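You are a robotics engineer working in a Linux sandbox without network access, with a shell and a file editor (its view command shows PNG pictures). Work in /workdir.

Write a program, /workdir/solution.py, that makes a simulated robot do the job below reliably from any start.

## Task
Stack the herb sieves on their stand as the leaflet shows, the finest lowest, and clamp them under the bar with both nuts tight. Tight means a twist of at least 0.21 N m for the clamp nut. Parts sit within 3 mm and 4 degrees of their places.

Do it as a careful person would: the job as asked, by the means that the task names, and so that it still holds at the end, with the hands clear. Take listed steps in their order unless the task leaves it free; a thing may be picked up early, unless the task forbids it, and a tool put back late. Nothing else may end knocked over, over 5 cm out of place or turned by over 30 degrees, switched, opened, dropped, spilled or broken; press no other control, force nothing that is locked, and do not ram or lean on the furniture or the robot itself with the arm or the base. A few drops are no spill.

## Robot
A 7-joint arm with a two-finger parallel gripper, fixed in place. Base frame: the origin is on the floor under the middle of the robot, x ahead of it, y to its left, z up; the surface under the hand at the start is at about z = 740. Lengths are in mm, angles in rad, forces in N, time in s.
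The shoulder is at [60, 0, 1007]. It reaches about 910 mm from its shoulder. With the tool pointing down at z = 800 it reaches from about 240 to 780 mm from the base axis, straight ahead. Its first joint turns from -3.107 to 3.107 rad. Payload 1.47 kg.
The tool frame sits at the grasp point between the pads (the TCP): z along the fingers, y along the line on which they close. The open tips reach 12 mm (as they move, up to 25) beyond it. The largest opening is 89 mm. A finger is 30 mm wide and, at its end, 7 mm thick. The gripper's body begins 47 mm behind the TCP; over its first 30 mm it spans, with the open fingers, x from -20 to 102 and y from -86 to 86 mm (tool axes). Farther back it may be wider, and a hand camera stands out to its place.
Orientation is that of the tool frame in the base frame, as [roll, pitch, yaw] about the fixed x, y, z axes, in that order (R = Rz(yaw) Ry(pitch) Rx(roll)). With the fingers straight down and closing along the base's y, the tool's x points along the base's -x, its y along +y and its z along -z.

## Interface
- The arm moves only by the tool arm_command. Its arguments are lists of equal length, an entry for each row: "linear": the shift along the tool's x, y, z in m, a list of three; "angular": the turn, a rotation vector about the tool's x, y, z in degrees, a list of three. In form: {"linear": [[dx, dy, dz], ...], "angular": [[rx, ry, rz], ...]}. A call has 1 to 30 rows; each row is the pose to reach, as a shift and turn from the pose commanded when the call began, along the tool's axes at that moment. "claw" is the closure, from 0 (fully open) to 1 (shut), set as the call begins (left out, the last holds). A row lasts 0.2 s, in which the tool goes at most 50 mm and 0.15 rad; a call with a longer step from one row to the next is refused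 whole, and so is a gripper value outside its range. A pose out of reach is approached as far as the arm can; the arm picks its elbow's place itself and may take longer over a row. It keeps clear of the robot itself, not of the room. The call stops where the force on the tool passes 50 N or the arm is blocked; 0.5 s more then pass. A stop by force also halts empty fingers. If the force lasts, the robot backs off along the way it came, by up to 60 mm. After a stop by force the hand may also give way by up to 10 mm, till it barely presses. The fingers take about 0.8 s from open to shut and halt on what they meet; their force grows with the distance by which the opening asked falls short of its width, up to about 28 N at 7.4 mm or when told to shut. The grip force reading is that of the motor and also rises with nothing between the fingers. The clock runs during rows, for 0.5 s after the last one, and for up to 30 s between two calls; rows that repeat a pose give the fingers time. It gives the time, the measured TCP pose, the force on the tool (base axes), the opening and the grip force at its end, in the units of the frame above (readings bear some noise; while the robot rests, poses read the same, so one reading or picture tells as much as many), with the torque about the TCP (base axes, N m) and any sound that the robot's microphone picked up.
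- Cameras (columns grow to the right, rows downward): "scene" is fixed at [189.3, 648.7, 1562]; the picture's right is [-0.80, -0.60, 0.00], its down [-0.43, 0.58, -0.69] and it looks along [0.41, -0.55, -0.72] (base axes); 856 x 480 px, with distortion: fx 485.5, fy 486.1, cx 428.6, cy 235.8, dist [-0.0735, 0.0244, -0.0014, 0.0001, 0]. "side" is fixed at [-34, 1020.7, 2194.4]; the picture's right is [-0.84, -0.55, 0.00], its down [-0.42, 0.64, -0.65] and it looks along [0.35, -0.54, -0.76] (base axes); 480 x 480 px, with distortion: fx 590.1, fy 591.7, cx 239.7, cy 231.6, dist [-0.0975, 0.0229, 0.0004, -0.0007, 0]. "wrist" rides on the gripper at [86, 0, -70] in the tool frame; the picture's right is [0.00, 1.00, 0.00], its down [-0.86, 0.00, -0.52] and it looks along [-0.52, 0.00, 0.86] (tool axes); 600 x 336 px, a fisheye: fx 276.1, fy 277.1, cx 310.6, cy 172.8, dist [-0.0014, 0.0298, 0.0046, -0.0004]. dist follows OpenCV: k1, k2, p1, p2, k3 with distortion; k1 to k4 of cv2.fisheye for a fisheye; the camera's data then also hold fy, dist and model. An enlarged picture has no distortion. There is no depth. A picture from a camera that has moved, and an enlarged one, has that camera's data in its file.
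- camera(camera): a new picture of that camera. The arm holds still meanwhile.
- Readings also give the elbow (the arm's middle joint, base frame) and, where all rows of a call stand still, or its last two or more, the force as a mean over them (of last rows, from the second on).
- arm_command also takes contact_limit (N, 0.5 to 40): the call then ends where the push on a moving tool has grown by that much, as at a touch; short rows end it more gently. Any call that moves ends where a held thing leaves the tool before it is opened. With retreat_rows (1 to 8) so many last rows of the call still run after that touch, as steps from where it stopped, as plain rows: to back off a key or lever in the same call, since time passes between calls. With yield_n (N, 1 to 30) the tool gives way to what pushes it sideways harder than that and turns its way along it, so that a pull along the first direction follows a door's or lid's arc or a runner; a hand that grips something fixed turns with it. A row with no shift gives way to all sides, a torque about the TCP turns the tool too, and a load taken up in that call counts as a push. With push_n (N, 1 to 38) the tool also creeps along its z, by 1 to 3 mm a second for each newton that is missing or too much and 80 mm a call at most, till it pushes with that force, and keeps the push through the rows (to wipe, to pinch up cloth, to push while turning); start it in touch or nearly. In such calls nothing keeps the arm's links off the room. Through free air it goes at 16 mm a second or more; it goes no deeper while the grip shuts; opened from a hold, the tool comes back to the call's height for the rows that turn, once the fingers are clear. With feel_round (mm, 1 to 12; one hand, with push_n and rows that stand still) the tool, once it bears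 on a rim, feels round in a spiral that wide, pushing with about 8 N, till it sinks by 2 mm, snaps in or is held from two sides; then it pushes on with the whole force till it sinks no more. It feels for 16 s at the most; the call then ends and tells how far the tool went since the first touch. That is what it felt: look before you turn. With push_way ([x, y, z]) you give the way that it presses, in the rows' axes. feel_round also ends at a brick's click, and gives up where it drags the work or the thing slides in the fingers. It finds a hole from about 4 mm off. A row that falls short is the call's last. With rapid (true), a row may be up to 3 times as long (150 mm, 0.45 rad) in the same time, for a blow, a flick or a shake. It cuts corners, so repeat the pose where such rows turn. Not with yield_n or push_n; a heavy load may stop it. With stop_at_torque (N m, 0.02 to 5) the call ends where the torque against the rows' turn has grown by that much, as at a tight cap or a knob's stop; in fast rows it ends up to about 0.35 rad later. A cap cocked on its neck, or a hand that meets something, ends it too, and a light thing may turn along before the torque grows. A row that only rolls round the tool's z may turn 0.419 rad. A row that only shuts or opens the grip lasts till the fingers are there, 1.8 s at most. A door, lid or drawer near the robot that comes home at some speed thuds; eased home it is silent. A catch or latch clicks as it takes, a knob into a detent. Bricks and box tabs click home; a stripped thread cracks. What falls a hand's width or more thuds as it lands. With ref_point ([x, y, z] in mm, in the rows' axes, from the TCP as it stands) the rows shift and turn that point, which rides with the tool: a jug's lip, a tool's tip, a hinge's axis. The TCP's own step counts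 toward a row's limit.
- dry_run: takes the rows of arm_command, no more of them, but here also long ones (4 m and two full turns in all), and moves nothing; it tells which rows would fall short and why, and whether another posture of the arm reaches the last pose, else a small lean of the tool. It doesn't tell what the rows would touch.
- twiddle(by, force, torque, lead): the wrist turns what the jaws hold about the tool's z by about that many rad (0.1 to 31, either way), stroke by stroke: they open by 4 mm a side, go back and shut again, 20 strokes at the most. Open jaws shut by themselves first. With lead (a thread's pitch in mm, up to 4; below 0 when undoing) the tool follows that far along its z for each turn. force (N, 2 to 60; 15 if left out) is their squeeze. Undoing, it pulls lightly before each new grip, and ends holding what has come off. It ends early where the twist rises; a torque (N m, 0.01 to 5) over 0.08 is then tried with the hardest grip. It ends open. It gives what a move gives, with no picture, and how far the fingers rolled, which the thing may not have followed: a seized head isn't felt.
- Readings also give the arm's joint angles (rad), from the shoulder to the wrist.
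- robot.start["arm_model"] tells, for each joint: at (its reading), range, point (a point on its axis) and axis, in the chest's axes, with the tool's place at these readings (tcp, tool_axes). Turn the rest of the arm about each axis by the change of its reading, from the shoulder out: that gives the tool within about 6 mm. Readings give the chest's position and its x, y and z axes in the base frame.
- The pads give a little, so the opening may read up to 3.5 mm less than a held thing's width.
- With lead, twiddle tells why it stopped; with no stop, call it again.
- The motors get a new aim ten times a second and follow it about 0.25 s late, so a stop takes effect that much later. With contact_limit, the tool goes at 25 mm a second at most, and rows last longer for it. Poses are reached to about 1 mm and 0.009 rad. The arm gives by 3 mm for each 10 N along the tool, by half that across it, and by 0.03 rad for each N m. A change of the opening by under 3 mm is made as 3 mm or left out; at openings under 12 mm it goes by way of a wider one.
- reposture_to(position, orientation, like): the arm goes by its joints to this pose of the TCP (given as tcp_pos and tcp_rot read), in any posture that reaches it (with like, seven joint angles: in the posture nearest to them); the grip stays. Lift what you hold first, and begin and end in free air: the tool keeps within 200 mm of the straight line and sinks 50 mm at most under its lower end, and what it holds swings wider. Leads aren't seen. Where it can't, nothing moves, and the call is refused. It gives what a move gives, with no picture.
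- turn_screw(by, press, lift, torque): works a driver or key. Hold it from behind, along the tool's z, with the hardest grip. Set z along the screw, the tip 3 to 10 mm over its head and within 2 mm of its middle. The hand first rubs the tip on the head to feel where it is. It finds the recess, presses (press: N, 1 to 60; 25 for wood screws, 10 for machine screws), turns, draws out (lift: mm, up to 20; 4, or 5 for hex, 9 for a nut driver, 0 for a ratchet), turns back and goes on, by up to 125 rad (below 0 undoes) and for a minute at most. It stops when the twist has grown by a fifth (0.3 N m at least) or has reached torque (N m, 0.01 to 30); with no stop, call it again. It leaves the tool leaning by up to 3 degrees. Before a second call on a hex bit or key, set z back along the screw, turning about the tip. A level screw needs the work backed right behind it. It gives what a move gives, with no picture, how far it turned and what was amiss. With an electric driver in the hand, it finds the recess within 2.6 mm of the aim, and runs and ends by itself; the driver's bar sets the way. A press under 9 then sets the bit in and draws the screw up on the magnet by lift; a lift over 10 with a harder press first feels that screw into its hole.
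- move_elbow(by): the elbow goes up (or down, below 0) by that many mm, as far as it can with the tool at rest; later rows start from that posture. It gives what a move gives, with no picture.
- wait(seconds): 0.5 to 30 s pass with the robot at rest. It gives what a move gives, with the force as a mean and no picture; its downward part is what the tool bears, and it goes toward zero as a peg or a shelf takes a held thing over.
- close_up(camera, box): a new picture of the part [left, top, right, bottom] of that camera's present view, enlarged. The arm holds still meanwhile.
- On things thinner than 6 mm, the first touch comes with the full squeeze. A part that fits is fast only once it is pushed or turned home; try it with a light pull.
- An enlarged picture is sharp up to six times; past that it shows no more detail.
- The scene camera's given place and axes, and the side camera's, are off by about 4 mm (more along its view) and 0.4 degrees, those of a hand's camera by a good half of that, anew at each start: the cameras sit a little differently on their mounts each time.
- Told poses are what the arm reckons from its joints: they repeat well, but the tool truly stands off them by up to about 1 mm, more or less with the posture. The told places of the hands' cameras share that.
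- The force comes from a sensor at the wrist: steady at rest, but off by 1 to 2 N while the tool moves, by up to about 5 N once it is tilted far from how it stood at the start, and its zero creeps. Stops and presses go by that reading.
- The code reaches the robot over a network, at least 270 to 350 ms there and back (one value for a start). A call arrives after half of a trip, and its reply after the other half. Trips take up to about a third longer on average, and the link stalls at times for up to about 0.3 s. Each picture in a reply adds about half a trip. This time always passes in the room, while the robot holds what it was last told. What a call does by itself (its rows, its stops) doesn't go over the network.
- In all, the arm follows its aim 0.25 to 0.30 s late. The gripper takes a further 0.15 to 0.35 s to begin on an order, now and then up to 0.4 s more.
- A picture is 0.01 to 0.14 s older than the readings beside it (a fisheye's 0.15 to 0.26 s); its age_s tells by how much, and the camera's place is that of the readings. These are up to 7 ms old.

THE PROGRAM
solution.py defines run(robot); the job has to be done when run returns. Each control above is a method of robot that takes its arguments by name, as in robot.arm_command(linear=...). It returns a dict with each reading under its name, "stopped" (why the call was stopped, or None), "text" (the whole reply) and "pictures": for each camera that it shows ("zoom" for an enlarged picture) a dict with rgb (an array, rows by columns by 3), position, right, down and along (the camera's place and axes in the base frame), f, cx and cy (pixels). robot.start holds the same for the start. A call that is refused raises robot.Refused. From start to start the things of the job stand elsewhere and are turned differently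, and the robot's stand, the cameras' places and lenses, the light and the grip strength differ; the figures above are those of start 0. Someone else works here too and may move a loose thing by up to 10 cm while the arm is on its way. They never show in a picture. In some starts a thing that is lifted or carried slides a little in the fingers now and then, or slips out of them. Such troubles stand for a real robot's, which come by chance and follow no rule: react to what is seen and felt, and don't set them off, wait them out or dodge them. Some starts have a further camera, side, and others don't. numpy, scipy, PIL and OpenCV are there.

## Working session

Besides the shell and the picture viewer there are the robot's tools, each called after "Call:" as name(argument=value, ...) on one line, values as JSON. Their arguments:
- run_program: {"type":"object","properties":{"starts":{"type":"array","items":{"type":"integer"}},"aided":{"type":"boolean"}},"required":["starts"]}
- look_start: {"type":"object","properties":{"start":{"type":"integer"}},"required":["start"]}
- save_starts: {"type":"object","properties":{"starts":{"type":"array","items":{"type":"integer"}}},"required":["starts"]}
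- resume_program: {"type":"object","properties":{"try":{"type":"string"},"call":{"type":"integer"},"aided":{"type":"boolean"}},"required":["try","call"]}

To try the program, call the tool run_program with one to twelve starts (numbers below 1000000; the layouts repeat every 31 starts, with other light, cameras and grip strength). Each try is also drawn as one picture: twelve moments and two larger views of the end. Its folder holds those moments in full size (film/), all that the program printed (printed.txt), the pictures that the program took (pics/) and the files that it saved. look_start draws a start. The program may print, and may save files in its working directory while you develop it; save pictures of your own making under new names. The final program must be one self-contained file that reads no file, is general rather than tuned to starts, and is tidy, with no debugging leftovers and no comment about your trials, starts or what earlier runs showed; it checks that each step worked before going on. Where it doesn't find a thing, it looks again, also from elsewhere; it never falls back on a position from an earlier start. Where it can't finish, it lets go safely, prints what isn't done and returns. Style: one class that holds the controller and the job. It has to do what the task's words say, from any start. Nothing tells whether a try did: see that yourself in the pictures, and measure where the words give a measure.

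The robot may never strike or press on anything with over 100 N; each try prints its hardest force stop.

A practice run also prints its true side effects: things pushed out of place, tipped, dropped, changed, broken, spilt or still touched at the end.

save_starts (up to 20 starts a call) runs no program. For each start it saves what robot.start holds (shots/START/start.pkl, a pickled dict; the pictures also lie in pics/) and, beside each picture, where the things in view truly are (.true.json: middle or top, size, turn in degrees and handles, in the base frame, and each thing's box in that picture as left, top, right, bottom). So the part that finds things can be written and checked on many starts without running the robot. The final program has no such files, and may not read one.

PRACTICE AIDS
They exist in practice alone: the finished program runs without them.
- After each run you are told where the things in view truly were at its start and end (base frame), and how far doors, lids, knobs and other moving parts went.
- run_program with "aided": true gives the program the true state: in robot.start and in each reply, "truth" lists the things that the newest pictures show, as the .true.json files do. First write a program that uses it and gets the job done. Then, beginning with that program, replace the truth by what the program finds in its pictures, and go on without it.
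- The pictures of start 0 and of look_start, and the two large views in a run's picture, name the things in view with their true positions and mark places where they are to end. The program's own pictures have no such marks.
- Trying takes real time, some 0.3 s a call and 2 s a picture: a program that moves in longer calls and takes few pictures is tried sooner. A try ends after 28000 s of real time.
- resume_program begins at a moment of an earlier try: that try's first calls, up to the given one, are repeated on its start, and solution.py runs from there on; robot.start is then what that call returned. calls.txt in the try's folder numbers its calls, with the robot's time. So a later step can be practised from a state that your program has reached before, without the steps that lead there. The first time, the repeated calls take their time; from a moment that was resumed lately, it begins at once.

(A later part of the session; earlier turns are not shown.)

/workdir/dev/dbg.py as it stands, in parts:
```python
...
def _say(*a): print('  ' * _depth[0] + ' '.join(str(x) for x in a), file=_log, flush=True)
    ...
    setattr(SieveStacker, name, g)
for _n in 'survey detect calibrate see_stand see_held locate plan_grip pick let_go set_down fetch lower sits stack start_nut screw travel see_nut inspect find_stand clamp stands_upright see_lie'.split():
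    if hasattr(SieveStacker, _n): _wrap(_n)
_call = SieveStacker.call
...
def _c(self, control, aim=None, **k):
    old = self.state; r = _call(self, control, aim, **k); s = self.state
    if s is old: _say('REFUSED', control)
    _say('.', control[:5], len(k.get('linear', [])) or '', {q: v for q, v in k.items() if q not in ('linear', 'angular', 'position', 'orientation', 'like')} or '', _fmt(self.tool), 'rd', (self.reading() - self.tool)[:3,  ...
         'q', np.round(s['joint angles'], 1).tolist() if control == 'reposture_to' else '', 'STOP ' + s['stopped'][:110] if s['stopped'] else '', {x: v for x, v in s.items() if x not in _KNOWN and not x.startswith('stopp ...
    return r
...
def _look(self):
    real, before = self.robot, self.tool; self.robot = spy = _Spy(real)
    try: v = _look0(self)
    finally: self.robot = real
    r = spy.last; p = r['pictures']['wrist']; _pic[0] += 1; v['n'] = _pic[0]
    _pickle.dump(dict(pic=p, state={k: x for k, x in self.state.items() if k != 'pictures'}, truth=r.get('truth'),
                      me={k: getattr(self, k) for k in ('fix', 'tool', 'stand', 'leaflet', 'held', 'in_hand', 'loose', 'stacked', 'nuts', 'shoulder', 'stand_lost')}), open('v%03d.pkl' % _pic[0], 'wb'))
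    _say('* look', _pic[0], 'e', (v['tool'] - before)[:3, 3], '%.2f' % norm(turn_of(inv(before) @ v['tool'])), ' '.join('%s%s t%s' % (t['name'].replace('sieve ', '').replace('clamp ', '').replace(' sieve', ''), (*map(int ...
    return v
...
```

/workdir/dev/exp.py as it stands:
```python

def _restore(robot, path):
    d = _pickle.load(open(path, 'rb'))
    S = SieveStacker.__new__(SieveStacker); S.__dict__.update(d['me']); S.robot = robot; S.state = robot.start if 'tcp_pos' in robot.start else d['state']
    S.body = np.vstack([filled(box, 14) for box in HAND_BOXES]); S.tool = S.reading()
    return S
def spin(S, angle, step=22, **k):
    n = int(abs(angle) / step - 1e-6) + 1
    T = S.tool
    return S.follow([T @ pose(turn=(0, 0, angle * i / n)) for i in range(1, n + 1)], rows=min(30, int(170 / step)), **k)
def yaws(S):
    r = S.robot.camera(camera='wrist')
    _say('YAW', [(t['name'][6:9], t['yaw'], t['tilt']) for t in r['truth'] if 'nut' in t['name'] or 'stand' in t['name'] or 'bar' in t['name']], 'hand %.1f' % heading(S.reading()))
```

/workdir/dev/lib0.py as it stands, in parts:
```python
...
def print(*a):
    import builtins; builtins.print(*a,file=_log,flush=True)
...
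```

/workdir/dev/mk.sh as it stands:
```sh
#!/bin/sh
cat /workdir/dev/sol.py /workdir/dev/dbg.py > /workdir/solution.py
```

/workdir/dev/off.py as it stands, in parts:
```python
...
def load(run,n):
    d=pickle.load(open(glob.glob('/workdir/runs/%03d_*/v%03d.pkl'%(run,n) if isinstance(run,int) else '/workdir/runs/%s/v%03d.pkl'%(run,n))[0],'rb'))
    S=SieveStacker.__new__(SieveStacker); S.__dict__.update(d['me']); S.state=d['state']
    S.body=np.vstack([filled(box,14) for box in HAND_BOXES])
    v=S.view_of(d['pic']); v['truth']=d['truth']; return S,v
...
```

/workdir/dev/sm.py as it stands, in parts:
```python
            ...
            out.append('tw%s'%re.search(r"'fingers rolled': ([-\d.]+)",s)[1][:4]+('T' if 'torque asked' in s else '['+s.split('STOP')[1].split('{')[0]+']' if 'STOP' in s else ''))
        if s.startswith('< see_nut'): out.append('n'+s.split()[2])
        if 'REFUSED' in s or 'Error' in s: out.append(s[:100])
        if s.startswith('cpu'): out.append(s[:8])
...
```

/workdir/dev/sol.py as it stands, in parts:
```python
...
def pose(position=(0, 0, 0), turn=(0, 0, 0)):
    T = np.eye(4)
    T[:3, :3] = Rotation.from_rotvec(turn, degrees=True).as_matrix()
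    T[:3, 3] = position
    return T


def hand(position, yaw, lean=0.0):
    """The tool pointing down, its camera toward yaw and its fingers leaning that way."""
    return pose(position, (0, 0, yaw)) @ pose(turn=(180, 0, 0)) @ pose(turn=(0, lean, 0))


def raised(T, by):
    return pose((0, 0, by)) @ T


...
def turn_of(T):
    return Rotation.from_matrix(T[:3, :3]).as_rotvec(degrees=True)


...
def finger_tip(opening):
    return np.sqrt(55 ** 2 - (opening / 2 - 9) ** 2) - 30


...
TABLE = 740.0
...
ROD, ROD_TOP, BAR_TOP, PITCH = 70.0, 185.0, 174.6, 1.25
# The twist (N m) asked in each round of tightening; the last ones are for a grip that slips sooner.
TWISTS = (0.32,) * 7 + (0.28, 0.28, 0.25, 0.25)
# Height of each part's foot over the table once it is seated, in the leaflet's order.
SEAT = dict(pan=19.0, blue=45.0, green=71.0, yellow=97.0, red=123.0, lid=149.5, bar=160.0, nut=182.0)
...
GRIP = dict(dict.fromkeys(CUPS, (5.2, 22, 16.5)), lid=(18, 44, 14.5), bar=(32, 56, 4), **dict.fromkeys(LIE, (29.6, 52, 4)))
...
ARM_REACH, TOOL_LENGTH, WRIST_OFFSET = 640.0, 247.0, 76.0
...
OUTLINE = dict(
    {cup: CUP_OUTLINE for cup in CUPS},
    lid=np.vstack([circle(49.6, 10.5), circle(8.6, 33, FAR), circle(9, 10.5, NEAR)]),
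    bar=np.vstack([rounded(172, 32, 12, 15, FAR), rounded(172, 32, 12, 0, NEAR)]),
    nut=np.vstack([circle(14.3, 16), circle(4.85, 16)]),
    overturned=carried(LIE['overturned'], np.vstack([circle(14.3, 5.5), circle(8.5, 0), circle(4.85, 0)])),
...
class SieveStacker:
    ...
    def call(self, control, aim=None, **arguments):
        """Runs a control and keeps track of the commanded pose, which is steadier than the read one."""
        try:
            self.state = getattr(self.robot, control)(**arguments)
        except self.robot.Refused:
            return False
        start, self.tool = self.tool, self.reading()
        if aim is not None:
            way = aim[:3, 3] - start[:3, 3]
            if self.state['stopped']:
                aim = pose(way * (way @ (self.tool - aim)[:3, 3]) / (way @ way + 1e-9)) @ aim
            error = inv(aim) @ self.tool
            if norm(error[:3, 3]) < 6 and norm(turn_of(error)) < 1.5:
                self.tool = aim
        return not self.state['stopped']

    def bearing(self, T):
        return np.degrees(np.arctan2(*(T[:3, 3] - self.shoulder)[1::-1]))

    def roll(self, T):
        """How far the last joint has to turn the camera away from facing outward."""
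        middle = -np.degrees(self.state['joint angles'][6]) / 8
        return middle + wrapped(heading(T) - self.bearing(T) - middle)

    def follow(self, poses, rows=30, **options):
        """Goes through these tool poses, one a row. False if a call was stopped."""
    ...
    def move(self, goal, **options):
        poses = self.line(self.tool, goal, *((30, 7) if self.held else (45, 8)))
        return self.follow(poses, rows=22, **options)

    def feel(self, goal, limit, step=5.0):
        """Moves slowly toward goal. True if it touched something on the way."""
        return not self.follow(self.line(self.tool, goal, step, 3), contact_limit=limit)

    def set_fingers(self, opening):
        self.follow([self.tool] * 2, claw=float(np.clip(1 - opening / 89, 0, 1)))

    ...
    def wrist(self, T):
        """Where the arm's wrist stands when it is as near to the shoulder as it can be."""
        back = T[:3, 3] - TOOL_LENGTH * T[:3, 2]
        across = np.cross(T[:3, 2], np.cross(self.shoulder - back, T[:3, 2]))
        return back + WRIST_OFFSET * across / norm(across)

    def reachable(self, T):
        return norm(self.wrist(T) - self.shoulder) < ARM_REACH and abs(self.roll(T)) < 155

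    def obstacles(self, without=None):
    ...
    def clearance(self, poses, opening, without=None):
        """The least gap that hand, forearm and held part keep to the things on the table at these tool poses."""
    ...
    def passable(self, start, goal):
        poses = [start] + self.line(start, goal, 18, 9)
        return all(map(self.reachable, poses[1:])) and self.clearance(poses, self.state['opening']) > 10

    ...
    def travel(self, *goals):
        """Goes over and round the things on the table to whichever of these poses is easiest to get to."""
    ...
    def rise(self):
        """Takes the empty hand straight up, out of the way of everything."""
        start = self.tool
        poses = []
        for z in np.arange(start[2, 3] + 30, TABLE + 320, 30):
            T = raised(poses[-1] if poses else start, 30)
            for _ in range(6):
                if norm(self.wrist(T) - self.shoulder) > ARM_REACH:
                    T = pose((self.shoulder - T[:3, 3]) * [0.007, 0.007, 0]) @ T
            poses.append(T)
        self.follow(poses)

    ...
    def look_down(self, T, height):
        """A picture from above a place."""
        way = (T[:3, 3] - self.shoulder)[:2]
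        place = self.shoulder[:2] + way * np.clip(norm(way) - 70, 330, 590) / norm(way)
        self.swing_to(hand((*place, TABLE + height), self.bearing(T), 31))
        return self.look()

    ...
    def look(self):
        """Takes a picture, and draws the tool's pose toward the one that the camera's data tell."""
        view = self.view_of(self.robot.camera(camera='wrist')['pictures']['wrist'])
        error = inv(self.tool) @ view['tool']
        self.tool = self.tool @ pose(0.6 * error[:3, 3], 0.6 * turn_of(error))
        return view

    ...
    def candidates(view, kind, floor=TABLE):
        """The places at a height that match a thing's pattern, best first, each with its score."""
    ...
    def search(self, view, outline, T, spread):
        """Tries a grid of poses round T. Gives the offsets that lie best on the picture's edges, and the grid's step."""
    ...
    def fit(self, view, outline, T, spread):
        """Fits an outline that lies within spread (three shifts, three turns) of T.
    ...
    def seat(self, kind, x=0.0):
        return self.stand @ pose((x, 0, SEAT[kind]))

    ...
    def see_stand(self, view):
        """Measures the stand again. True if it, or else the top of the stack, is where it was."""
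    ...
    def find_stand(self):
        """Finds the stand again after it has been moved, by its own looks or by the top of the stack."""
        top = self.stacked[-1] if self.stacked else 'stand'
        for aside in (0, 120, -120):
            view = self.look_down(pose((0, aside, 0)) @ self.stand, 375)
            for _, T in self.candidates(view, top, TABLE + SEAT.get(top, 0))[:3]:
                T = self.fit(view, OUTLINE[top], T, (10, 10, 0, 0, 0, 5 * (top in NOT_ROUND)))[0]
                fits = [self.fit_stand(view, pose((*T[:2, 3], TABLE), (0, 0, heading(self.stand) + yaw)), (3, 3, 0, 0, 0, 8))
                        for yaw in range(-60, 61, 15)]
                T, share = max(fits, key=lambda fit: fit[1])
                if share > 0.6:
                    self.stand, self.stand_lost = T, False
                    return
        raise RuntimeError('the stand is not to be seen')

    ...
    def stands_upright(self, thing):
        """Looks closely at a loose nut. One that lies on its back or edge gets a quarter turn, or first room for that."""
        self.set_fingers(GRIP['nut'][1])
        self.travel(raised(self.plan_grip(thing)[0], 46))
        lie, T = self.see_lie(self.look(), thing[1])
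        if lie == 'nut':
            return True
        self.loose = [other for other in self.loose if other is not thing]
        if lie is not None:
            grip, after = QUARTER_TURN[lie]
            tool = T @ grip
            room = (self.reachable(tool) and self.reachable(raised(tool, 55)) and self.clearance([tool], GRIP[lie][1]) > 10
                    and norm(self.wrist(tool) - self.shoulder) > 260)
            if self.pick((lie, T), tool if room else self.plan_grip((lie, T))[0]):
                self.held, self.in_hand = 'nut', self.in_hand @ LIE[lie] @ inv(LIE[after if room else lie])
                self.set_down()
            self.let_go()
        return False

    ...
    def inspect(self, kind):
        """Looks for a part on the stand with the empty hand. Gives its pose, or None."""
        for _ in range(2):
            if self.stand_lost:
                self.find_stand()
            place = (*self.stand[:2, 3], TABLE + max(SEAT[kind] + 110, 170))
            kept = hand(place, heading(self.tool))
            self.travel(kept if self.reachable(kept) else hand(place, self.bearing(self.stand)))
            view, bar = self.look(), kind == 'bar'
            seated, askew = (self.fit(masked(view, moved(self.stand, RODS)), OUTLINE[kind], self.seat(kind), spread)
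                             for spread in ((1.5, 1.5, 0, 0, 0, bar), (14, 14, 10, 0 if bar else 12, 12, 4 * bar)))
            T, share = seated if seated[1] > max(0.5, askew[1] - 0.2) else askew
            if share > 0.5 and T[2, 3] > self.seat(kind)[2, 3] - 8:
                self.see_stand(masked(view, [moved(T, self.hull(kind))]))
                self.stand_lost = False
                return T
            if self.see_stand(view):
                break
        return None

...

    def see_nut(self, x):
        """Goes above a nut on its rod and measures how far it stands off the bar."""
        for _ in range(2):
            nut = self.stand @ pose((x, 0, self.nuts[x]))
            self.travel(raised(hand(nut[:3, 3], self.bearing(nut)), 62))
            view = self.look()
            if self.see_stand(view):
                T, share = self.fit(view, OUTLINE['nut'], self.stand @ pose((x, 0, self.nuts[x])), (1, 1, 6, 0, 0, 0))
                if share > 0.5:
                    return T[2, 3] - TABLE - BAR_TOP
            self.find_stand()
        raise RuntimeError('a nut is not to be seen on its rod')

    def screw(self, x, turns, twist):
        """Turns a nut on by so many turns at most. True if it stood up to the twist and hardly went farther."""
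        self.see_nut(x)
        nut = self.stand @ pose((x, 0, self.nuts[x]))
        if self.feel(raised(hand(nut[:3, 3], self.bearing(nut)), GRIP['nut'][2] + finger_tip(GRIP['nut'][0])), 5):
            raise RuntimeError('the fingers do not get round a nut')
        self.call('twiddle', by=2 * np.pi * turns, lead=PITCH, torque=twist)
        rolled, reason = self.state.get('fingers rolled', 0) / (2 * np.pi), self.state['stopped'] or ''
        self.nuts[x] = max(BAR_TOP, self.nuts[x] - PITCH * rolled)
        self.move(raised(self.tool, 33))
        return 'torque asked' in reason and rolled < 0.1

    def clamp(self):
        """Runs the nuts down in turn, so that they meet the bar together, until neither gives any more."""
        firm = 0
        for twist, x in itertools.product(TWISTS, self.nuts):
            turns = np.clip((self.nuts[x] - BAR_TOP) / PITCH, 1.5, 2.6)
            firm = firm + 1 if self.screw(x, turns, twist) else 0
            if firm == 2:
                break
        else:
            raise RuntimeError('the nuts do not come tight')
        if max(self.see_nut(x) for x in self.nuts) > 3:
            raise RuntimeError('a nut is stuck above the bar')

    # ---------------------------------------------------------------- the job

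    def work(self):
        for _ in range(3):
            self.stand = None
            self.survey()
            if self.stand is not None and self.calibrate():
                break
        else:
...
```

```bash
cd /workdir && python3 - <<'EOF'
p='dev/sol.py'; s=open(p).read()
def rep(a,b,n=1):
    global s
    assert s.count(a)==n,(a,s.count(a))
    s=s.replace(a,b)
rep('''# The twist (N m) asked in each round of tightening; the last ones are for a grip that slips sooner.
TWISTS = (0.32,) * 7 + (0.28, 0.28, 0.25, 0.25)
''','''# Twists in N m: at which running a nut down ends, the least that counts as tight, and at which tightening ends.
SNUG, TIGHT, AMPLE = 0.2, 0.235, 0.3
''')
rep('''            error = inv(aim) @ self.tool
            if norm(error[:3, 3]) < 6 and norm(turn_of(error)) < 1.5:
                self.tool = aim
''','''            error = inv(aim) @ self.tool
            shift, turn = norm(error[:3, 3]), norm(turn_of(error))
            if shift > 12 or turn > 6:
                return False
            if shift < 6 and turn < 1.5:
                self.tool = aim
''')
rep('''        """Runs a control and keeps track of the commanded pose, which is steadier than the read one."""
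''','''        """Runs a control. False if it was refused, stopped or fell short.

        Keeps track of the commanded pose, which is steadier than the read one."""
''')
rep('''    def set_fingers(self, opening):
''','''    def spin(self, angle):
        """Rolls the tool about its own axis."""
        turns = np.linspace(0, angle, int(abs(angle) / 20) + 2)[1:]
        self.follow([self.tool @ pose(turn=(0, 0, turn)) for turn in turns], rows=8)

    def set_fingers(self, opening):
''')
rep('''    def reachable(self, T):
        return norm(self.wrist(T) - self.shoulder) < ARM_REACH and abs(self.roll(T)) < 155
''','''    def stretch(self, T):
        return norm(self.wrist(T) - self.shoulder)

    def reachable(self, T):
        return self.stretch(T) < ARM_REACH and abs(self.roll(T)) < 155
''')
rep("return all(map(self.reachable, poses[1:])) and","return max(map(self.stretch, poses)) < max(ARM_REACH, self.stretch(self.tool) + 2) and")
rep("if norm(self.wrist(T) - self.shoulder) > ARM_REACH:","if self.stretch(T) > ARM_REACH:")
rep('''            room = (self.reachable(tool) and self.reachable(raised(tool, 55)) and self.clearance([tool], GRIP[lie][1]) > 10
                    and norm(self.wrist(tool) - self.shoulder) > 260)
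''','''            room = self.reachable(tool) and self.stretch(tool) > 260 and self.clearance([tool], GRIP[lie][1]) > 10
''')
rep("seated[1] > max(0.5, askew[1] - 0.2)","seated[1] > max(0.48, askew[1] - 0.2)")
rep("if share > 0.5 and T[2, 3] > self.seat(kind)[2, 3] - 8","if share > 0.48 and T[2, 3] > self.seat(kind)[2, 3] - 8")
rep('''        top = self.stacked[-1] if self.stacked else 'stand'
        for aside in (0, 120, -120):
            view = self.look_down(pose((0, aside, 0)) @ self.stand, 375)
            for _, T in self.candidates(view, top, TABLE + SEAT.get(top, 0))[:3]:
''','''        top = self.stacked[-1] if len(self.stacked) > 1 else 'stand'
        for aside in (0, 120, -120):
            view = self.look_down(pose((0, aside, 0)) @ self.stand, 375)
            for _, T in self.candidates(view, top, TABLE + SEAT.get(top, 0))[:3]:
''')
a=s.index('    def see_nut(self, x):'); b=s.index('    # ---------------------------------------------------------------- the job')
s=s[:a]+'''    def see_nut(self, x):
        """Goes above a nut on its rod and measures how far it stands off the bar."""
        for _ in range(3):
            nut = self.stand @ pose((x, 0, self.nuts[x]))
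            arrived = self.travel(raised(hand(nut[:3, 3], self.bearing(nut)), 62))
            view = self.look()
            if arrived and self.see_stand(view):
                T, share = self.fit(view, OUTLINE['nut'], self.stand @ pose((x, 0, self.nuts[x])), (1, 1, 6, 0, 0, 0))
                if share > 0.5:
                    return T[2, 3] - TABLE - BAR_TOP
            self.find_stand()
        raise RuntimeError('a nut is not to be seen on its rod')

    def straddle(self, x):
        """Puts the open fingers round a nut on its rod."""
        for _ in range(3):
            self.see_nut(x)
            nut = self.stand @ pose((x, 0, self.nuts[x] + GRIP['nut'][2] + finger_tip(GRIP['nut'][0])))
            if not self.feel(hand(nut[:3, 3], self.bearing(nut)), 5):
                return
            self.move(raised(self.tool, 20))
        raise RuntimeError('the fingers do not get round a nut')

    def run_down(self, x):
        """Turns a nut on by a few turns. True if it has come to bear on the bar."""
        self.straddle(x)
        turns = np.clip((self.nuts[x] - BAR_TOP) / PITCH + 1, 1, 2.6)
        snug = not self.call('twiddle', by=2 * np.pi * turns, lead=PITCH, torque=SNUG)
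        self.nuts[x] = max(BAR_TOP, self.nuts[x] - PITCH * self.state.get('fingers rolled', 0) / (2 * np.pi))
        self.spin(-np.degrees(self.state['joint angles'][6]))
        self.move(raised(self.tool, 33))
        return snug

    def tighten(self, x):
        """Turns a nut on in small steps with the hardest grip. Gives the greatest twist that it took."""
        self.straddle(x)
        zero, twists, twist = self.state['torque'][2], [0, 0], 0
        self.set_fingers(0)
        while twist < AMPLE and len(twists) < 14:
            self.spin(10)
            twists.append(self.state['torque'][2] - zero)
            twist = max(twist, np.mean(twists[-3:]))
        self.set_fingers(GRIP['nut'][0] + 14)
        self.move(raised(self.tool, 33))
        return twist

    def clamp(self):
        """Runs the nuts down in turn, so that they meet the bar together, and tightens them."""
        snug, tight = set(), set()
        for _ in range(8):
            snug |= {x for x in self.nuts if x not in snug and self.run_down(x)}
            if len(snug) == 2:
                tight |= {x for x in self.nuts if x not in tight and self.tighten(x) >= TIGHT}
                snug = set(tight)
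            if len(tight) == 2:
                break
        else:
            raise RuntimeError('the nuts do not come tight')
        if max(self.see_nut(x) for x in self.nuts) > 3:
            raise RuntimeError('a nut is stuck above the bar')

'''+s[b:]
open(p,'w').write(s)
p='dev/dbg.py'; s=open(p).read()
s=s.replace("stands_upright see_lie'","stands_upright see_lie run_down tighten'")
s=s.replace("    old = self.state; r = _call(self, control, aim, **k); s = self.state\n    if s is old: _say('REFUSED', control)\n","""    old, real = self.state, self.robot
    class _R:
        Refused = real.Refused
        def __getattr__(_, n):
            def f(**k):
                try: return getattr(real, n)(**k)
                except real.Refused as e: _say('REFUSED', control, str(e)[:90]); raise
            return f
    self.robot = _R()
    try: r = _call(self, control, aim, **k)
    finally: self.robot = real
    s = self.state
""")
s=s.replace("'%s%s t%s' % (","'%s%s t%s%s' % (").replace("t['tilt']) for t in r.get('truth')","t['tilt'], ' y%d' % t['yaw'] if 'nut' in t['name'] else '') for t in r.get('truth')")
open(p,'w').write(s)
p='dev/sm.py'; s=open(p).read()
s=s.replace("        if s.startswith('< see_nut')","        if s.startswith('< tighten'): out.append('TIGHT'+s.split()[2])\n        if s.startswith('< see_lie') and '(nut' not in s: out.append(s.split()[2].upper())\n        if s.startswith('< see_nut')")
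s=s.replace("out.append(s[:100])","out.append(s[:60])")
open(p,'w').write(s)
EOF
for s in 15 18; do grep -n "twiddle" runs/021_start$s/calls.txt | head -8; done; grep -n "look 6[789]" runs/021_start15/log.txt | cut -c1-40;  sed -n 262,280p runs/021_start15/calls.txt
```

```text
254:254 480.6 s twiddle
259:259 550.6 s twiddle
264:264 620.0 s twiddle
269:269 688.9 s twiddle
274:274 741.4 s twiddle
259:259 533.8 s twiddle
264:264 603.1 s twiddle
269:269 672.2 s twiddle
274:274 741.1 s twiddle
279:279 763.6 s twiddle
284:284 837.8 s twiddle
289:289 907.5 s twiddle
700:      * look 67 e [-1.1  0.4  0.2] 0
716:      * look 68 e [-1.4 -0.1 -0. ] 0
731:      * look 69 e [-1.3 -0.4 -0.6] 0
262 553.8 s camera
263 556.4 s arm_command
264 620.0 s twiddle
265 621.1 s arm_command
266 622.8 s arm_command
267 623.1 s camera
268 625.7 s arm_command
269 688.9 s twiddle
270 689.9 s arm_command
271 691.5 s arm_command
272 691.9 s camera
273 694.6 s arm_command
274 741.4 s twiddle
275 742.5 s arm_command
276 743.6 s arm_command
277 744.6 s arm_command
```

```bash
cd /workdir && cat dev/sol.py dev/dbg.py dev/exp.py > solution.py; cat >> solution.py <<'EOF'
def _run(robot):
    S = _restore(robot, '/workdir/runs/021_start%d/v069.pkl' % (15 if robot.start['tcp_pos'][1] < -100 else 18))
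    S.clamp(); S.rise()
EOF
```

```text
(no output)
```

Call:
resume_program(try="021_start15", call=272, aided=true)

```text
start 15: the program ran to its end; ended at 650 s after 13 calls; force stops 0; side effects: none; picture: runs/022_start15/film.png
truly, at the start (base frame, mm): sieve stand middle [444.0, -155.0, 832.0], turned -10.0 degrees; catch pan middle [419.0, -523.0, 756.0], turned -164.0 degrees; blue sieve middle [585.0, 80.0, 756.0], turned -56.0 degrees; green sieve middle [472.0, -359.0, 756.0], turned -148.0 degrees; yellow sieve middle [676.0, -379.0, 756.0], turned -122.0 degrees; red sieve middle [660.0, -597.0, 756.0], turned 102.0 degrees; sieve lid middle [353.0, 242.0, 756.0], turned -106.0 degrees; clamp bar middle [667.0, -155.0, 747.0], turned 123.0 degrees; clamp nut middle [714.0, 211.0, 748.0], turned -160.0 degrees; clamp nut middle [605.0, -25.0, 748.0], turned -25.0 degrees
truly, at the end (base frame, mm): sieve stand middle [444.0, -155.0, 832.0], turned -10.0 degrees; catch pan middle [445.0, -154.0, 775.0], turned -120.0 degrees; blue sieve middle [445.0, -155.0, 801.0], turned -76.0 degrees; green sieve middle [445.0, -155.0, 827.0], turned -117.0 degrees; yellow sieve middle [445.0, -155.0, 853.0], turned -131.0 degrees; red sieve middle [444.0, -155.0, 879.0], turned 137.0 degrees; sieve lid middle [444.0, -154.0, 906.0], turned -156.0 degrees; clamp bar middle [444.0, -155.0, 907.0], turned 170.0 degrees; clamp nut middle [513.0, -167.0, 926.0], turned 153.0 degrees; clamp nut middle [375.0, -142.0, 923.0], turned 144.0 degrees
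EXC     try: r = f(self, *a, **k)
             ~^^^^^^^^^^^^^^^
  File "solution.py", line 896, in run_down
    self.straddle(x)
    ~~~~~~~~~~~~~^^^
  File "solution.py", line 892, in straddle
    raise RuntimeError('the fingers do not get round a nut')
RuntimeError: the fingers do not get round a nut
```

Call:
resume_program(try="021_start18", call=277, aided=true)

```text
start 18: the program ran to its end; ended at 842 s after 45 calls; force stops 0; side effects: none; picture: runs/023_start18/film.png
truly, at the start (base frame, mm): sieve stand middle [575.0, -18.0, 832.0], turned -92.0 degrees; catch pan middle [396.0, -329.0, 756.0], turned 60.0 degrees; blue sieve middle [616.0, 182.0, 756.0], turned 57.0 degrees; green sieve middle [574.0, -192.0, 756.0], turned 169.0 degrees; yellow sieve middle [738.0, -60.0, 756.0], turned -56.0 degrees; red sieve middle [731.0, -286.0, 756.0], turned -101.0 degrees; sieve lid middle [805.0, 332.0, 756.0], turned -10.0 degrees; clamp bar middle [754.0, 120.0, 747.0], turned -87.0 degrees; clamp nut middle [505.0, 159.0, 748.0], turned -27.0 degrees; clamp nut middle [581.0, 397.0, 748.0], turned 98.0 degrees
truly, at the end (base frame, mm): sieve stand middle [575.0, -18.0, 832.0], turned -92.0 degrees; catch pan middle [575.0, -17.0, 775.0], turned -168.0 degrees; blue sieve middle [576.0, -17.0, 801.0], turned 127.0 degrees; green sieve middle [575.0, -18.0, 827.0], turned 97.0 degrees; yellow sieve middle [575.0, -18.0, 853.0], turned -143.0 degrees; red sieve middle [575.0, -17.0, 879.0], turned 157.0 degrees; sieve lid middle [575.0, -16.0, 906.0], turned -126.0 degrees; clamp bar middle [576.0, -17.0, 907.0], turned -92.0 degrees; clamp nut middle [572.0, -88.0, 923.0], turned 59.0 degrees; clamp nut middle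 [577.0, 52.0, 923.0], turned 146.0 degrees; leaflet middle [929.0, 44.0, 873.0], turned -89.0 degrees
```

```bash
cd /workdir; cat > dev/cl.py <<'EOF'
import sys,re
for f in sys.argv[1:]:
    L=open(f+'/log.txt').read(); print('==',f); out=[]; t=False
    for l in L[L.index('> clamp'):].split('\n'):
        s=' '.join(l.split())
        if s.startswith('> run_down') or s.startswith('> tighten'): out.append('\n '+s[2:]); t='tighten' in s
        if s.startswith('* look'): out.append(str(re.findall(r'nut\(.*?\) t\d+ y(\S+)',s)))
        if s.startswith('. twidd'): out.append(re.search(r'<.*?>',s)[0]+s.split(' q ')[1][-75:])
        if t and s.startswith('. arm_c') : out.append(re.search(r'T \[.*?, .*?, (.*?)\]',s)[1])
        if s.startswith('< tighten') or 'Error' in s or 'REFUSED' in s: out.append(s)
        if s.startswith('< tighten'): t=False
    print(' '.join(out))
EOF
python3 dev/cl.py runs/02[23]_*
```

```text
== runs/022_start15

 run_down (70.00) t=630 ['144'] ['144'] ['144'] raise RuntimeError('the fingers do not get round a nut') RuntimeError: the fingers do not get round a nut
== runs/023_start18

 run_down (70.00) t=748 ['-103'] <576.8 52.6 942.5 y-103.2 s0.2> wrist rose to the torque asked for {'fingers rolled': 1.484, 'strokes': 3} 
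 run_down (-70.00) t=772 ['131'] <570.6 -87.5 942.7 y18.2 s0.1> wrist rose to the torque asked for {'fingers rolled': 0.471, 'strokes': 2} 
 tighten (70.00) t=795 0.0 ['151'] 0.01 0.09 0.08 0.25 0.31 0.21 0.02 0.32 0.19 0.01 0.3 0.18 -0.03 0.34 0.0 0.01 < tighten 0.25 
 tighten (-70.00) t=819 0.0 ['95'] 0.02 -0.02 0.26 0.29 0.37 0.44 0.01 0.01 < tighten 0.35 ['146'] ['59']
```

```bash
cd /workdir && cat runs/022_start15/log.txt | sed -e 's/rd \[[^]]*\]//' -e "s/np.float64//" -e 's/^ *//' -e 's/stand(.*bar(/bar(/' | grep -E "^(\.|\*|~|<)" | head -16 | cut -c1-260; sed -n '250,276p' runs/022_start15/calls.txt | tr '\n' ';'; cat runs/022_start15/printed.txt | head
```

```text
. arm_c 22  <374.2 -143.3 976.5 y-39.7 s0.2>  F [0.3, 0.1, -0.2] T [-0.02, 0.03, -0.01] op 0.0 q   
. arm_c 2  <374.3 -142.3 976.6 y-24.3 s0.0>  F [-0.1, 0.1, 0.2] T [-0.01, -0.01, 0.0] op 0.0 q   
< travel True 
* look 1 e [-0.9 -0.2  0.6] 0.11 bar(444, -155, 900) t0 nut(375, -142, 915) t0 y144
~ fit 494 <443.3 -154.6 740.0 y169.9 s0.0> d [ 0.  -0.1  0. ] [-0. -0. -0.] q 0.10
~ fit 206 <443.0 -155.1 900.0 y169.8 s0.0> d [ 0.1  0.6 -0. ] [ 0.  -0.  -0.1] q 0.85
< see_stand True 
~ fit 38 <374.2 -142.1 915.6 y169.9 s0.0> d [ 0.1 -0.2  1.1] [-0. -0. -0.] q 0.97
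< see_nut 1.01 
. arm_c 7 {'contact_limit': 5} <374.1 -142.4 955.3 y-24.3 s0.0>  F [-0.4, 0.1, 0.8] T [0.02, 0.01, 0.0] op 0.0 q  STOP stopped in row 6: the force on the tool changed by as much as was asked; the commanded pose now lies on the ro 
. arm_c 1  <374.1 -142.4 975.3 y-24.3 s0.0>  F [0.0, -0.1, 0.0] T [0.01, -0.02, 0.0] op 0.0 q   
. arm_c 1  <374.3 -142.3 976.6 y-24.3 s0.0>  F [-0.2, 0.0, -0.4] T [0.0, -0.04, 0.0] op 0.0 q   
< travel True 
* look 2 e [-1.4 -0.3 -0.2] 0.05 bar(444, -155, 900) t0 nut(375, -142, 915) t0 y144
~ fit 494 <443.1 -154.5 740.0 y169.9 s0.0> d [ 0.2 -0.1  0. ] [-0. -0. -0.] q 0.10
~ fit 206 <442.7 -155.1 900.0 y169.8 s0.0> d [0.4 0.6 0. ] [-0.  -0.  -0.1] q 0.83
250 416.5 s arm_command;251 421.1 s arm_command;252 421.5 s camera;253 424.1 s arm_command;254 488.4 s twiddle;255 489.4 s arm_command;256 491.4 s arm_command;257 491.7 s camera;258 494.2 s arm_command;259 557.8 s twiddle;260 558.9 s arm_command;261 560.8 s arm_command;262 561.1 s camera;263 563.7 s arm_command;264 617.7 s twiddle;265 618.8 s arm_command;266 620.9 s arm_command;267 621.2 s camera;268 623.8 s arm_command;269 626.7 s twiddle;270 627.8 s arm_command;271 629.4 s arm_command;272 629.7 s camera;273 635.1 s arm_command;274 636.4 s arm_command;275 636.7 s camera;276 639.2 s arm_command;EXC     try: r = f(self, *a, **k)
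             ~^^^^^^^^^^^^^^^
  File "solution.py", line 896, in run_down
    self.straddle(x)
    ~~~~~~~~~~~~~^^^
  File "solution.py", line 892, in straddle
    raise RuntimeError('the fingers do not get round a nut')
RuntimeError: the fingers do not get round a nut
```

```bash
cd /workdir && python3 - <<'EOF'
p='dev/sol.py'; s=open(p).read()
def rep(a,b,n=1):
    global s
    assert s.count(a)==n,(a,s.count(a))
    s=s.replace(a,b)
rep("SNUG, TIGHT, AMPLE = 0.2, 0.235, 0.3","SNUG, TIGHT, AMPLE = 0.2, 0.23, 0.3")
rep('''        self.spin(-np.degrees(self.state['joint angles'][6]))
        self.move(raised(self.tool, 33))
        return snug
''','''        self.leave_nut()
        return snug
''')
rep('''    def run_down(self, x):
''','''    def leave_nut(self):
        """Opens the fingers, turns the last joint back to its middle and takes the hand off a nut."""
        self.set_fingers(GRIP['nut'][0] + 15)
        self.spin(-np.degrees(self.state['joint angles'][6]))
        self.move(raised(self.tool, 33))

    def run_down(self, x):
''')
rep('''        """Turns a nut on in small steps with the hardest grip. Gives the greatest twist that it took."""
        self.straddle(x)
        zero, twists, twist = self.state['torque'][2], [0, 0], 0
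        self.set_fingers(0)
        while twist < AMPLE and len(twists) < 14:
            self.spin(10)
            twists.append(self.state['torque'][2] - zero)
            twist = max(twist, np.mean(twists[-3:]))
        self.set_fingers(GRIP['nut'][0] + 14)
        self.move(raised(self.tool, 33))
        return twist
''','''        """Turns a nut on in small steps with the hardest grip. Gives the greatest twist that two readings bear out."""
        self.straddle(x)
        zero, twists = self.state['torque'][2], [0, 0]
        self.set_fingers(0)
        while twists[-2] < AMPLE and len(twists) < 18:
            self.spin(7)
            twists = sorted(twists + [self.state['torque'][2] - zero])
        self.leave_nut()
        return twists[-2]
''')
open(p,'w').write(s)
EOF
cat dev/sol.py dev/dbg.py dev/exp.py > solution.py; cat >> solution.py <<'EOF'
def _run(robot):
    S = _restore(robot, '/workdir/runs/021_start15/v069.pkl'); S.set_fingers(44); S.nuts[-ROD] += 3
    S.clamp(); S.rise()
EOF
```

```text
(no output)
```

Call:
resume_program(try="021_start15", call=272, aided=true)

```text
start 15: the program ran to its end; ended at 822 s after 67 calls; force stops 0; side effects: none; picture: runs/024_start15/film.png
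truly, at the start (base frame, mm): sieve stand middle [444.0, -155.0, 832.0], turned -10.0 degrees; catch pan middle [419.0, -523.0, 756.0], turned -164.0 degrees; blue sieve middle [585.0, 80.0, 756.0], turned -56.0 degrees; green sieve middle [472.0, -359.0, 756.0], turned -148.0 degrees; yellow sieve middle [676.0, -379.0, 756.0], turned -122.0 degrees; red sieve middle [660.0, -597.0, 756.0], turned 102.0 degrees; sieve lid middle [353.0, 242.0, 756.0], turned -106.0 degrees; clamp bar middle [667.0, -155.0, 747.0], turned 123.0 degrees; clamp nut middle [714.0, 211.0, 748.0], turned -160.0 degrees; clamp nut middle [605.0, -25.0, 748.0], turned -25.0 degrees
truly, at the end (base frame, mm): sieve stand middle [444.0, -155.0, 832.0], turned -10.0 degrees; catch pan middle [445.0, -154.0, 775.0], turned -120.0 degrees; blue sieve middle [444.0, -155.0, 801.0], turned -76.0 degrees; green sieve middle [445.0, -155.0, 827.0], turned -117.0 degrees; yellow sieve middle [444.0, -155.0, 853.0], turned -131.0 degrees; red sieve middle [443.0, -155.0, 879.0], turned 136.0 degrees; sieve lid middle [443.0, -154.0, 906.0], turned -156.0 degrees; clamp bar middle [443.0, -155.0, 907.0], turned 170.0 degrees; clamp nut middle [513.0, -167.0, 923.0], turned 6.0 degrees; clamp nut middle [375.0, -142.0, 922.0], turned -46.0 degrees; leaflet middle [879.0, -195.0, 873.0], turned -90.0 degrees
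```

```bash
cd /workdir; python3 dev/cl.py runs/024_*
```

```text
== runs/024_start15

 run_down (70.00) t=632 ['144'] <375.0 -142.1 942.5 y-152.1 s0.2> wrist rose to the torque asked for {'fingers rolled': 2.827, 'strokes': 3} 
 run_down (-70.00) t=662 ['153'] <513.6 -166.8 942.4 y-5.9 s0.8>wrist rose to the torque asked for {'fingers rolled': 12.793, 'strokes': 9} 
 tighten (70.00) t=758 -0.01 ['-46'] -0.01 -0.09 0.23 0.22 0.16 0.09 0.0 0.26 0.19 0.07 0.01 0.28 0.21 0.12 0.05 0.24 0.22 0.13 0.0 0.0 -0.01 < tighten 0.27 
 tighten (-70.00) t=788 -0.01 ['98'] 0.0 0.0 0.13 0.15 0.09 0.01 0.15 0.21 0.18 0.2 0.23 0.24 0.22 0.24 0.23 0.26 0.26 0.28 0.0 -0.01 -0.01 < tighten 0.26 ['-46'] ['6']
```

```bash
cd /workdir && python3 - <<'EOF'
import re,glob,pickle,numpy as np
for d in sorted(glob.glob('runs/01[6-8]_*')+glob.glob('runs/021_*')+glob.glob('runs/012_*')):
    L=open(d+'/log.txt').read().split('\n'); last=None
    for i,l in enumerate(L):
        m=re.search(r'> pick \(\((\w+) <(\S+) (\S+)',l)
        if m: last=m.groups()
        if 'left the tool' in l:
            p=re.search(r'<(\S+) (\S+) (\S+)',l).groups()
            nxt=next((x for x in L[i:] if '< detect' in x and last[0]+'<' in x),'')
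            print(d[5:],'SLIP',last,'at',p,'->',re.findall(last[0]+r'<(\S+ \S+)',nxt))
    pos={}
    for f in sorted(glob.glob(d+'/v*.pkl')):
        v=pickle.load(open(f,'rb'))
        for t in v['truth'] or []:
            n=t['name']; c=np.array(t['centre'])
            if 'nut' in n or t['foot_top_z'][0]>742: continue
            if n in pos and np.linalg.norm(c-pos[n])>12: print('     ',d[5:],f[-7:-4],n,pos[n][:2],'->',c[:2],'%.0f'%np.linalg.norm(c-pos[n]),'r %.0f -> %.0f'%(np.hypot(pos[n][0]-60,pos[n][1]),np.hypot(c[0]-60,c[1]))) if np.linalg.norm(c-pos[n])<112 else None
            pos[n]=c
EOF
grep -h REFUSED runs/02[234]*/log.txt | head -3
```

```text
      012_start9 037 sieve lid [665. 447.] -> [758. 421.] 97 r 752 -> 815
017_start1 SLIP ('red', '596.6', '-340.3') at ('570.0', '-380.2', '932.6') -> ['599.5 -341.2']
      017_start1 029 red sieve [ 659. -386.] -> [ 594. -342.] 78 r 713 -> 634
      017_start1 045 sieve lid [699. 389.] -> [622. 342.] 90 r 748 -> 658
017_start3 SLIP ('pan', '385.0', '-363.2') at ('350.5', '-395.9', '829.0') -> ['379.8 -365.9']
      017_start3 039 red sieve [ 729. -375.] -> [ 639. -324.] 103 r 767 -> 663
      017_start3 047 sieve lid [639. 436.] -> [589. 397.] 63 r 725 -> 661
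      018_start11 031 red sieve [ 739. -348.] -> [ 650. -304.] 99 r 763 -> 664
      018_start2 011 catch pan [ 576. -336.] -> [ 528. -297.] 62 r 616 -> 554
      018_start2 038 red sieve [ 747. -343.] -> [ 653. -297.] 105 r 768 -> 663
018_start4 SLIP ('bar', '683.5', '-68.7') at ('683.4', '-68.6', '817.1') -> ['681.8 -68.2']
018_start6 SLIP ('blue', '550.9', '242.7') at ('460.2', '224.3', '838.7') -> ['541.7 234.7']
      018_start6 016 blue sieve [553. 242.] -> [542. 233.] 14 r 549 -> 535
      018_start6 046 sieve lid [744. 286.] -> [669. 255.] 81 r 741 -> 660
018_start7 SLIP ('red', '820.4', '-398.8') at ('613.7', '-343.1', '831.0') -> ['642.8 -305.1']
021_start14 SLIP ('red', '794.7', '-379.9') at ('617.5', '-341.9', '832.1') -> ['689.8 -323.0']
021_start16 SLIP ('nut', '636.7', '307.9') at ('636.2', '308.2', '898.3') -> ['595.2 219.7', '627.3 347.7']
      021_start16 044 sieve lid [511. 300.] -> [516. 207.] 93 r 542 -> 501
```

```bash
cd /workdir && sh dev/mk.sh
```

```text
(no output)
```

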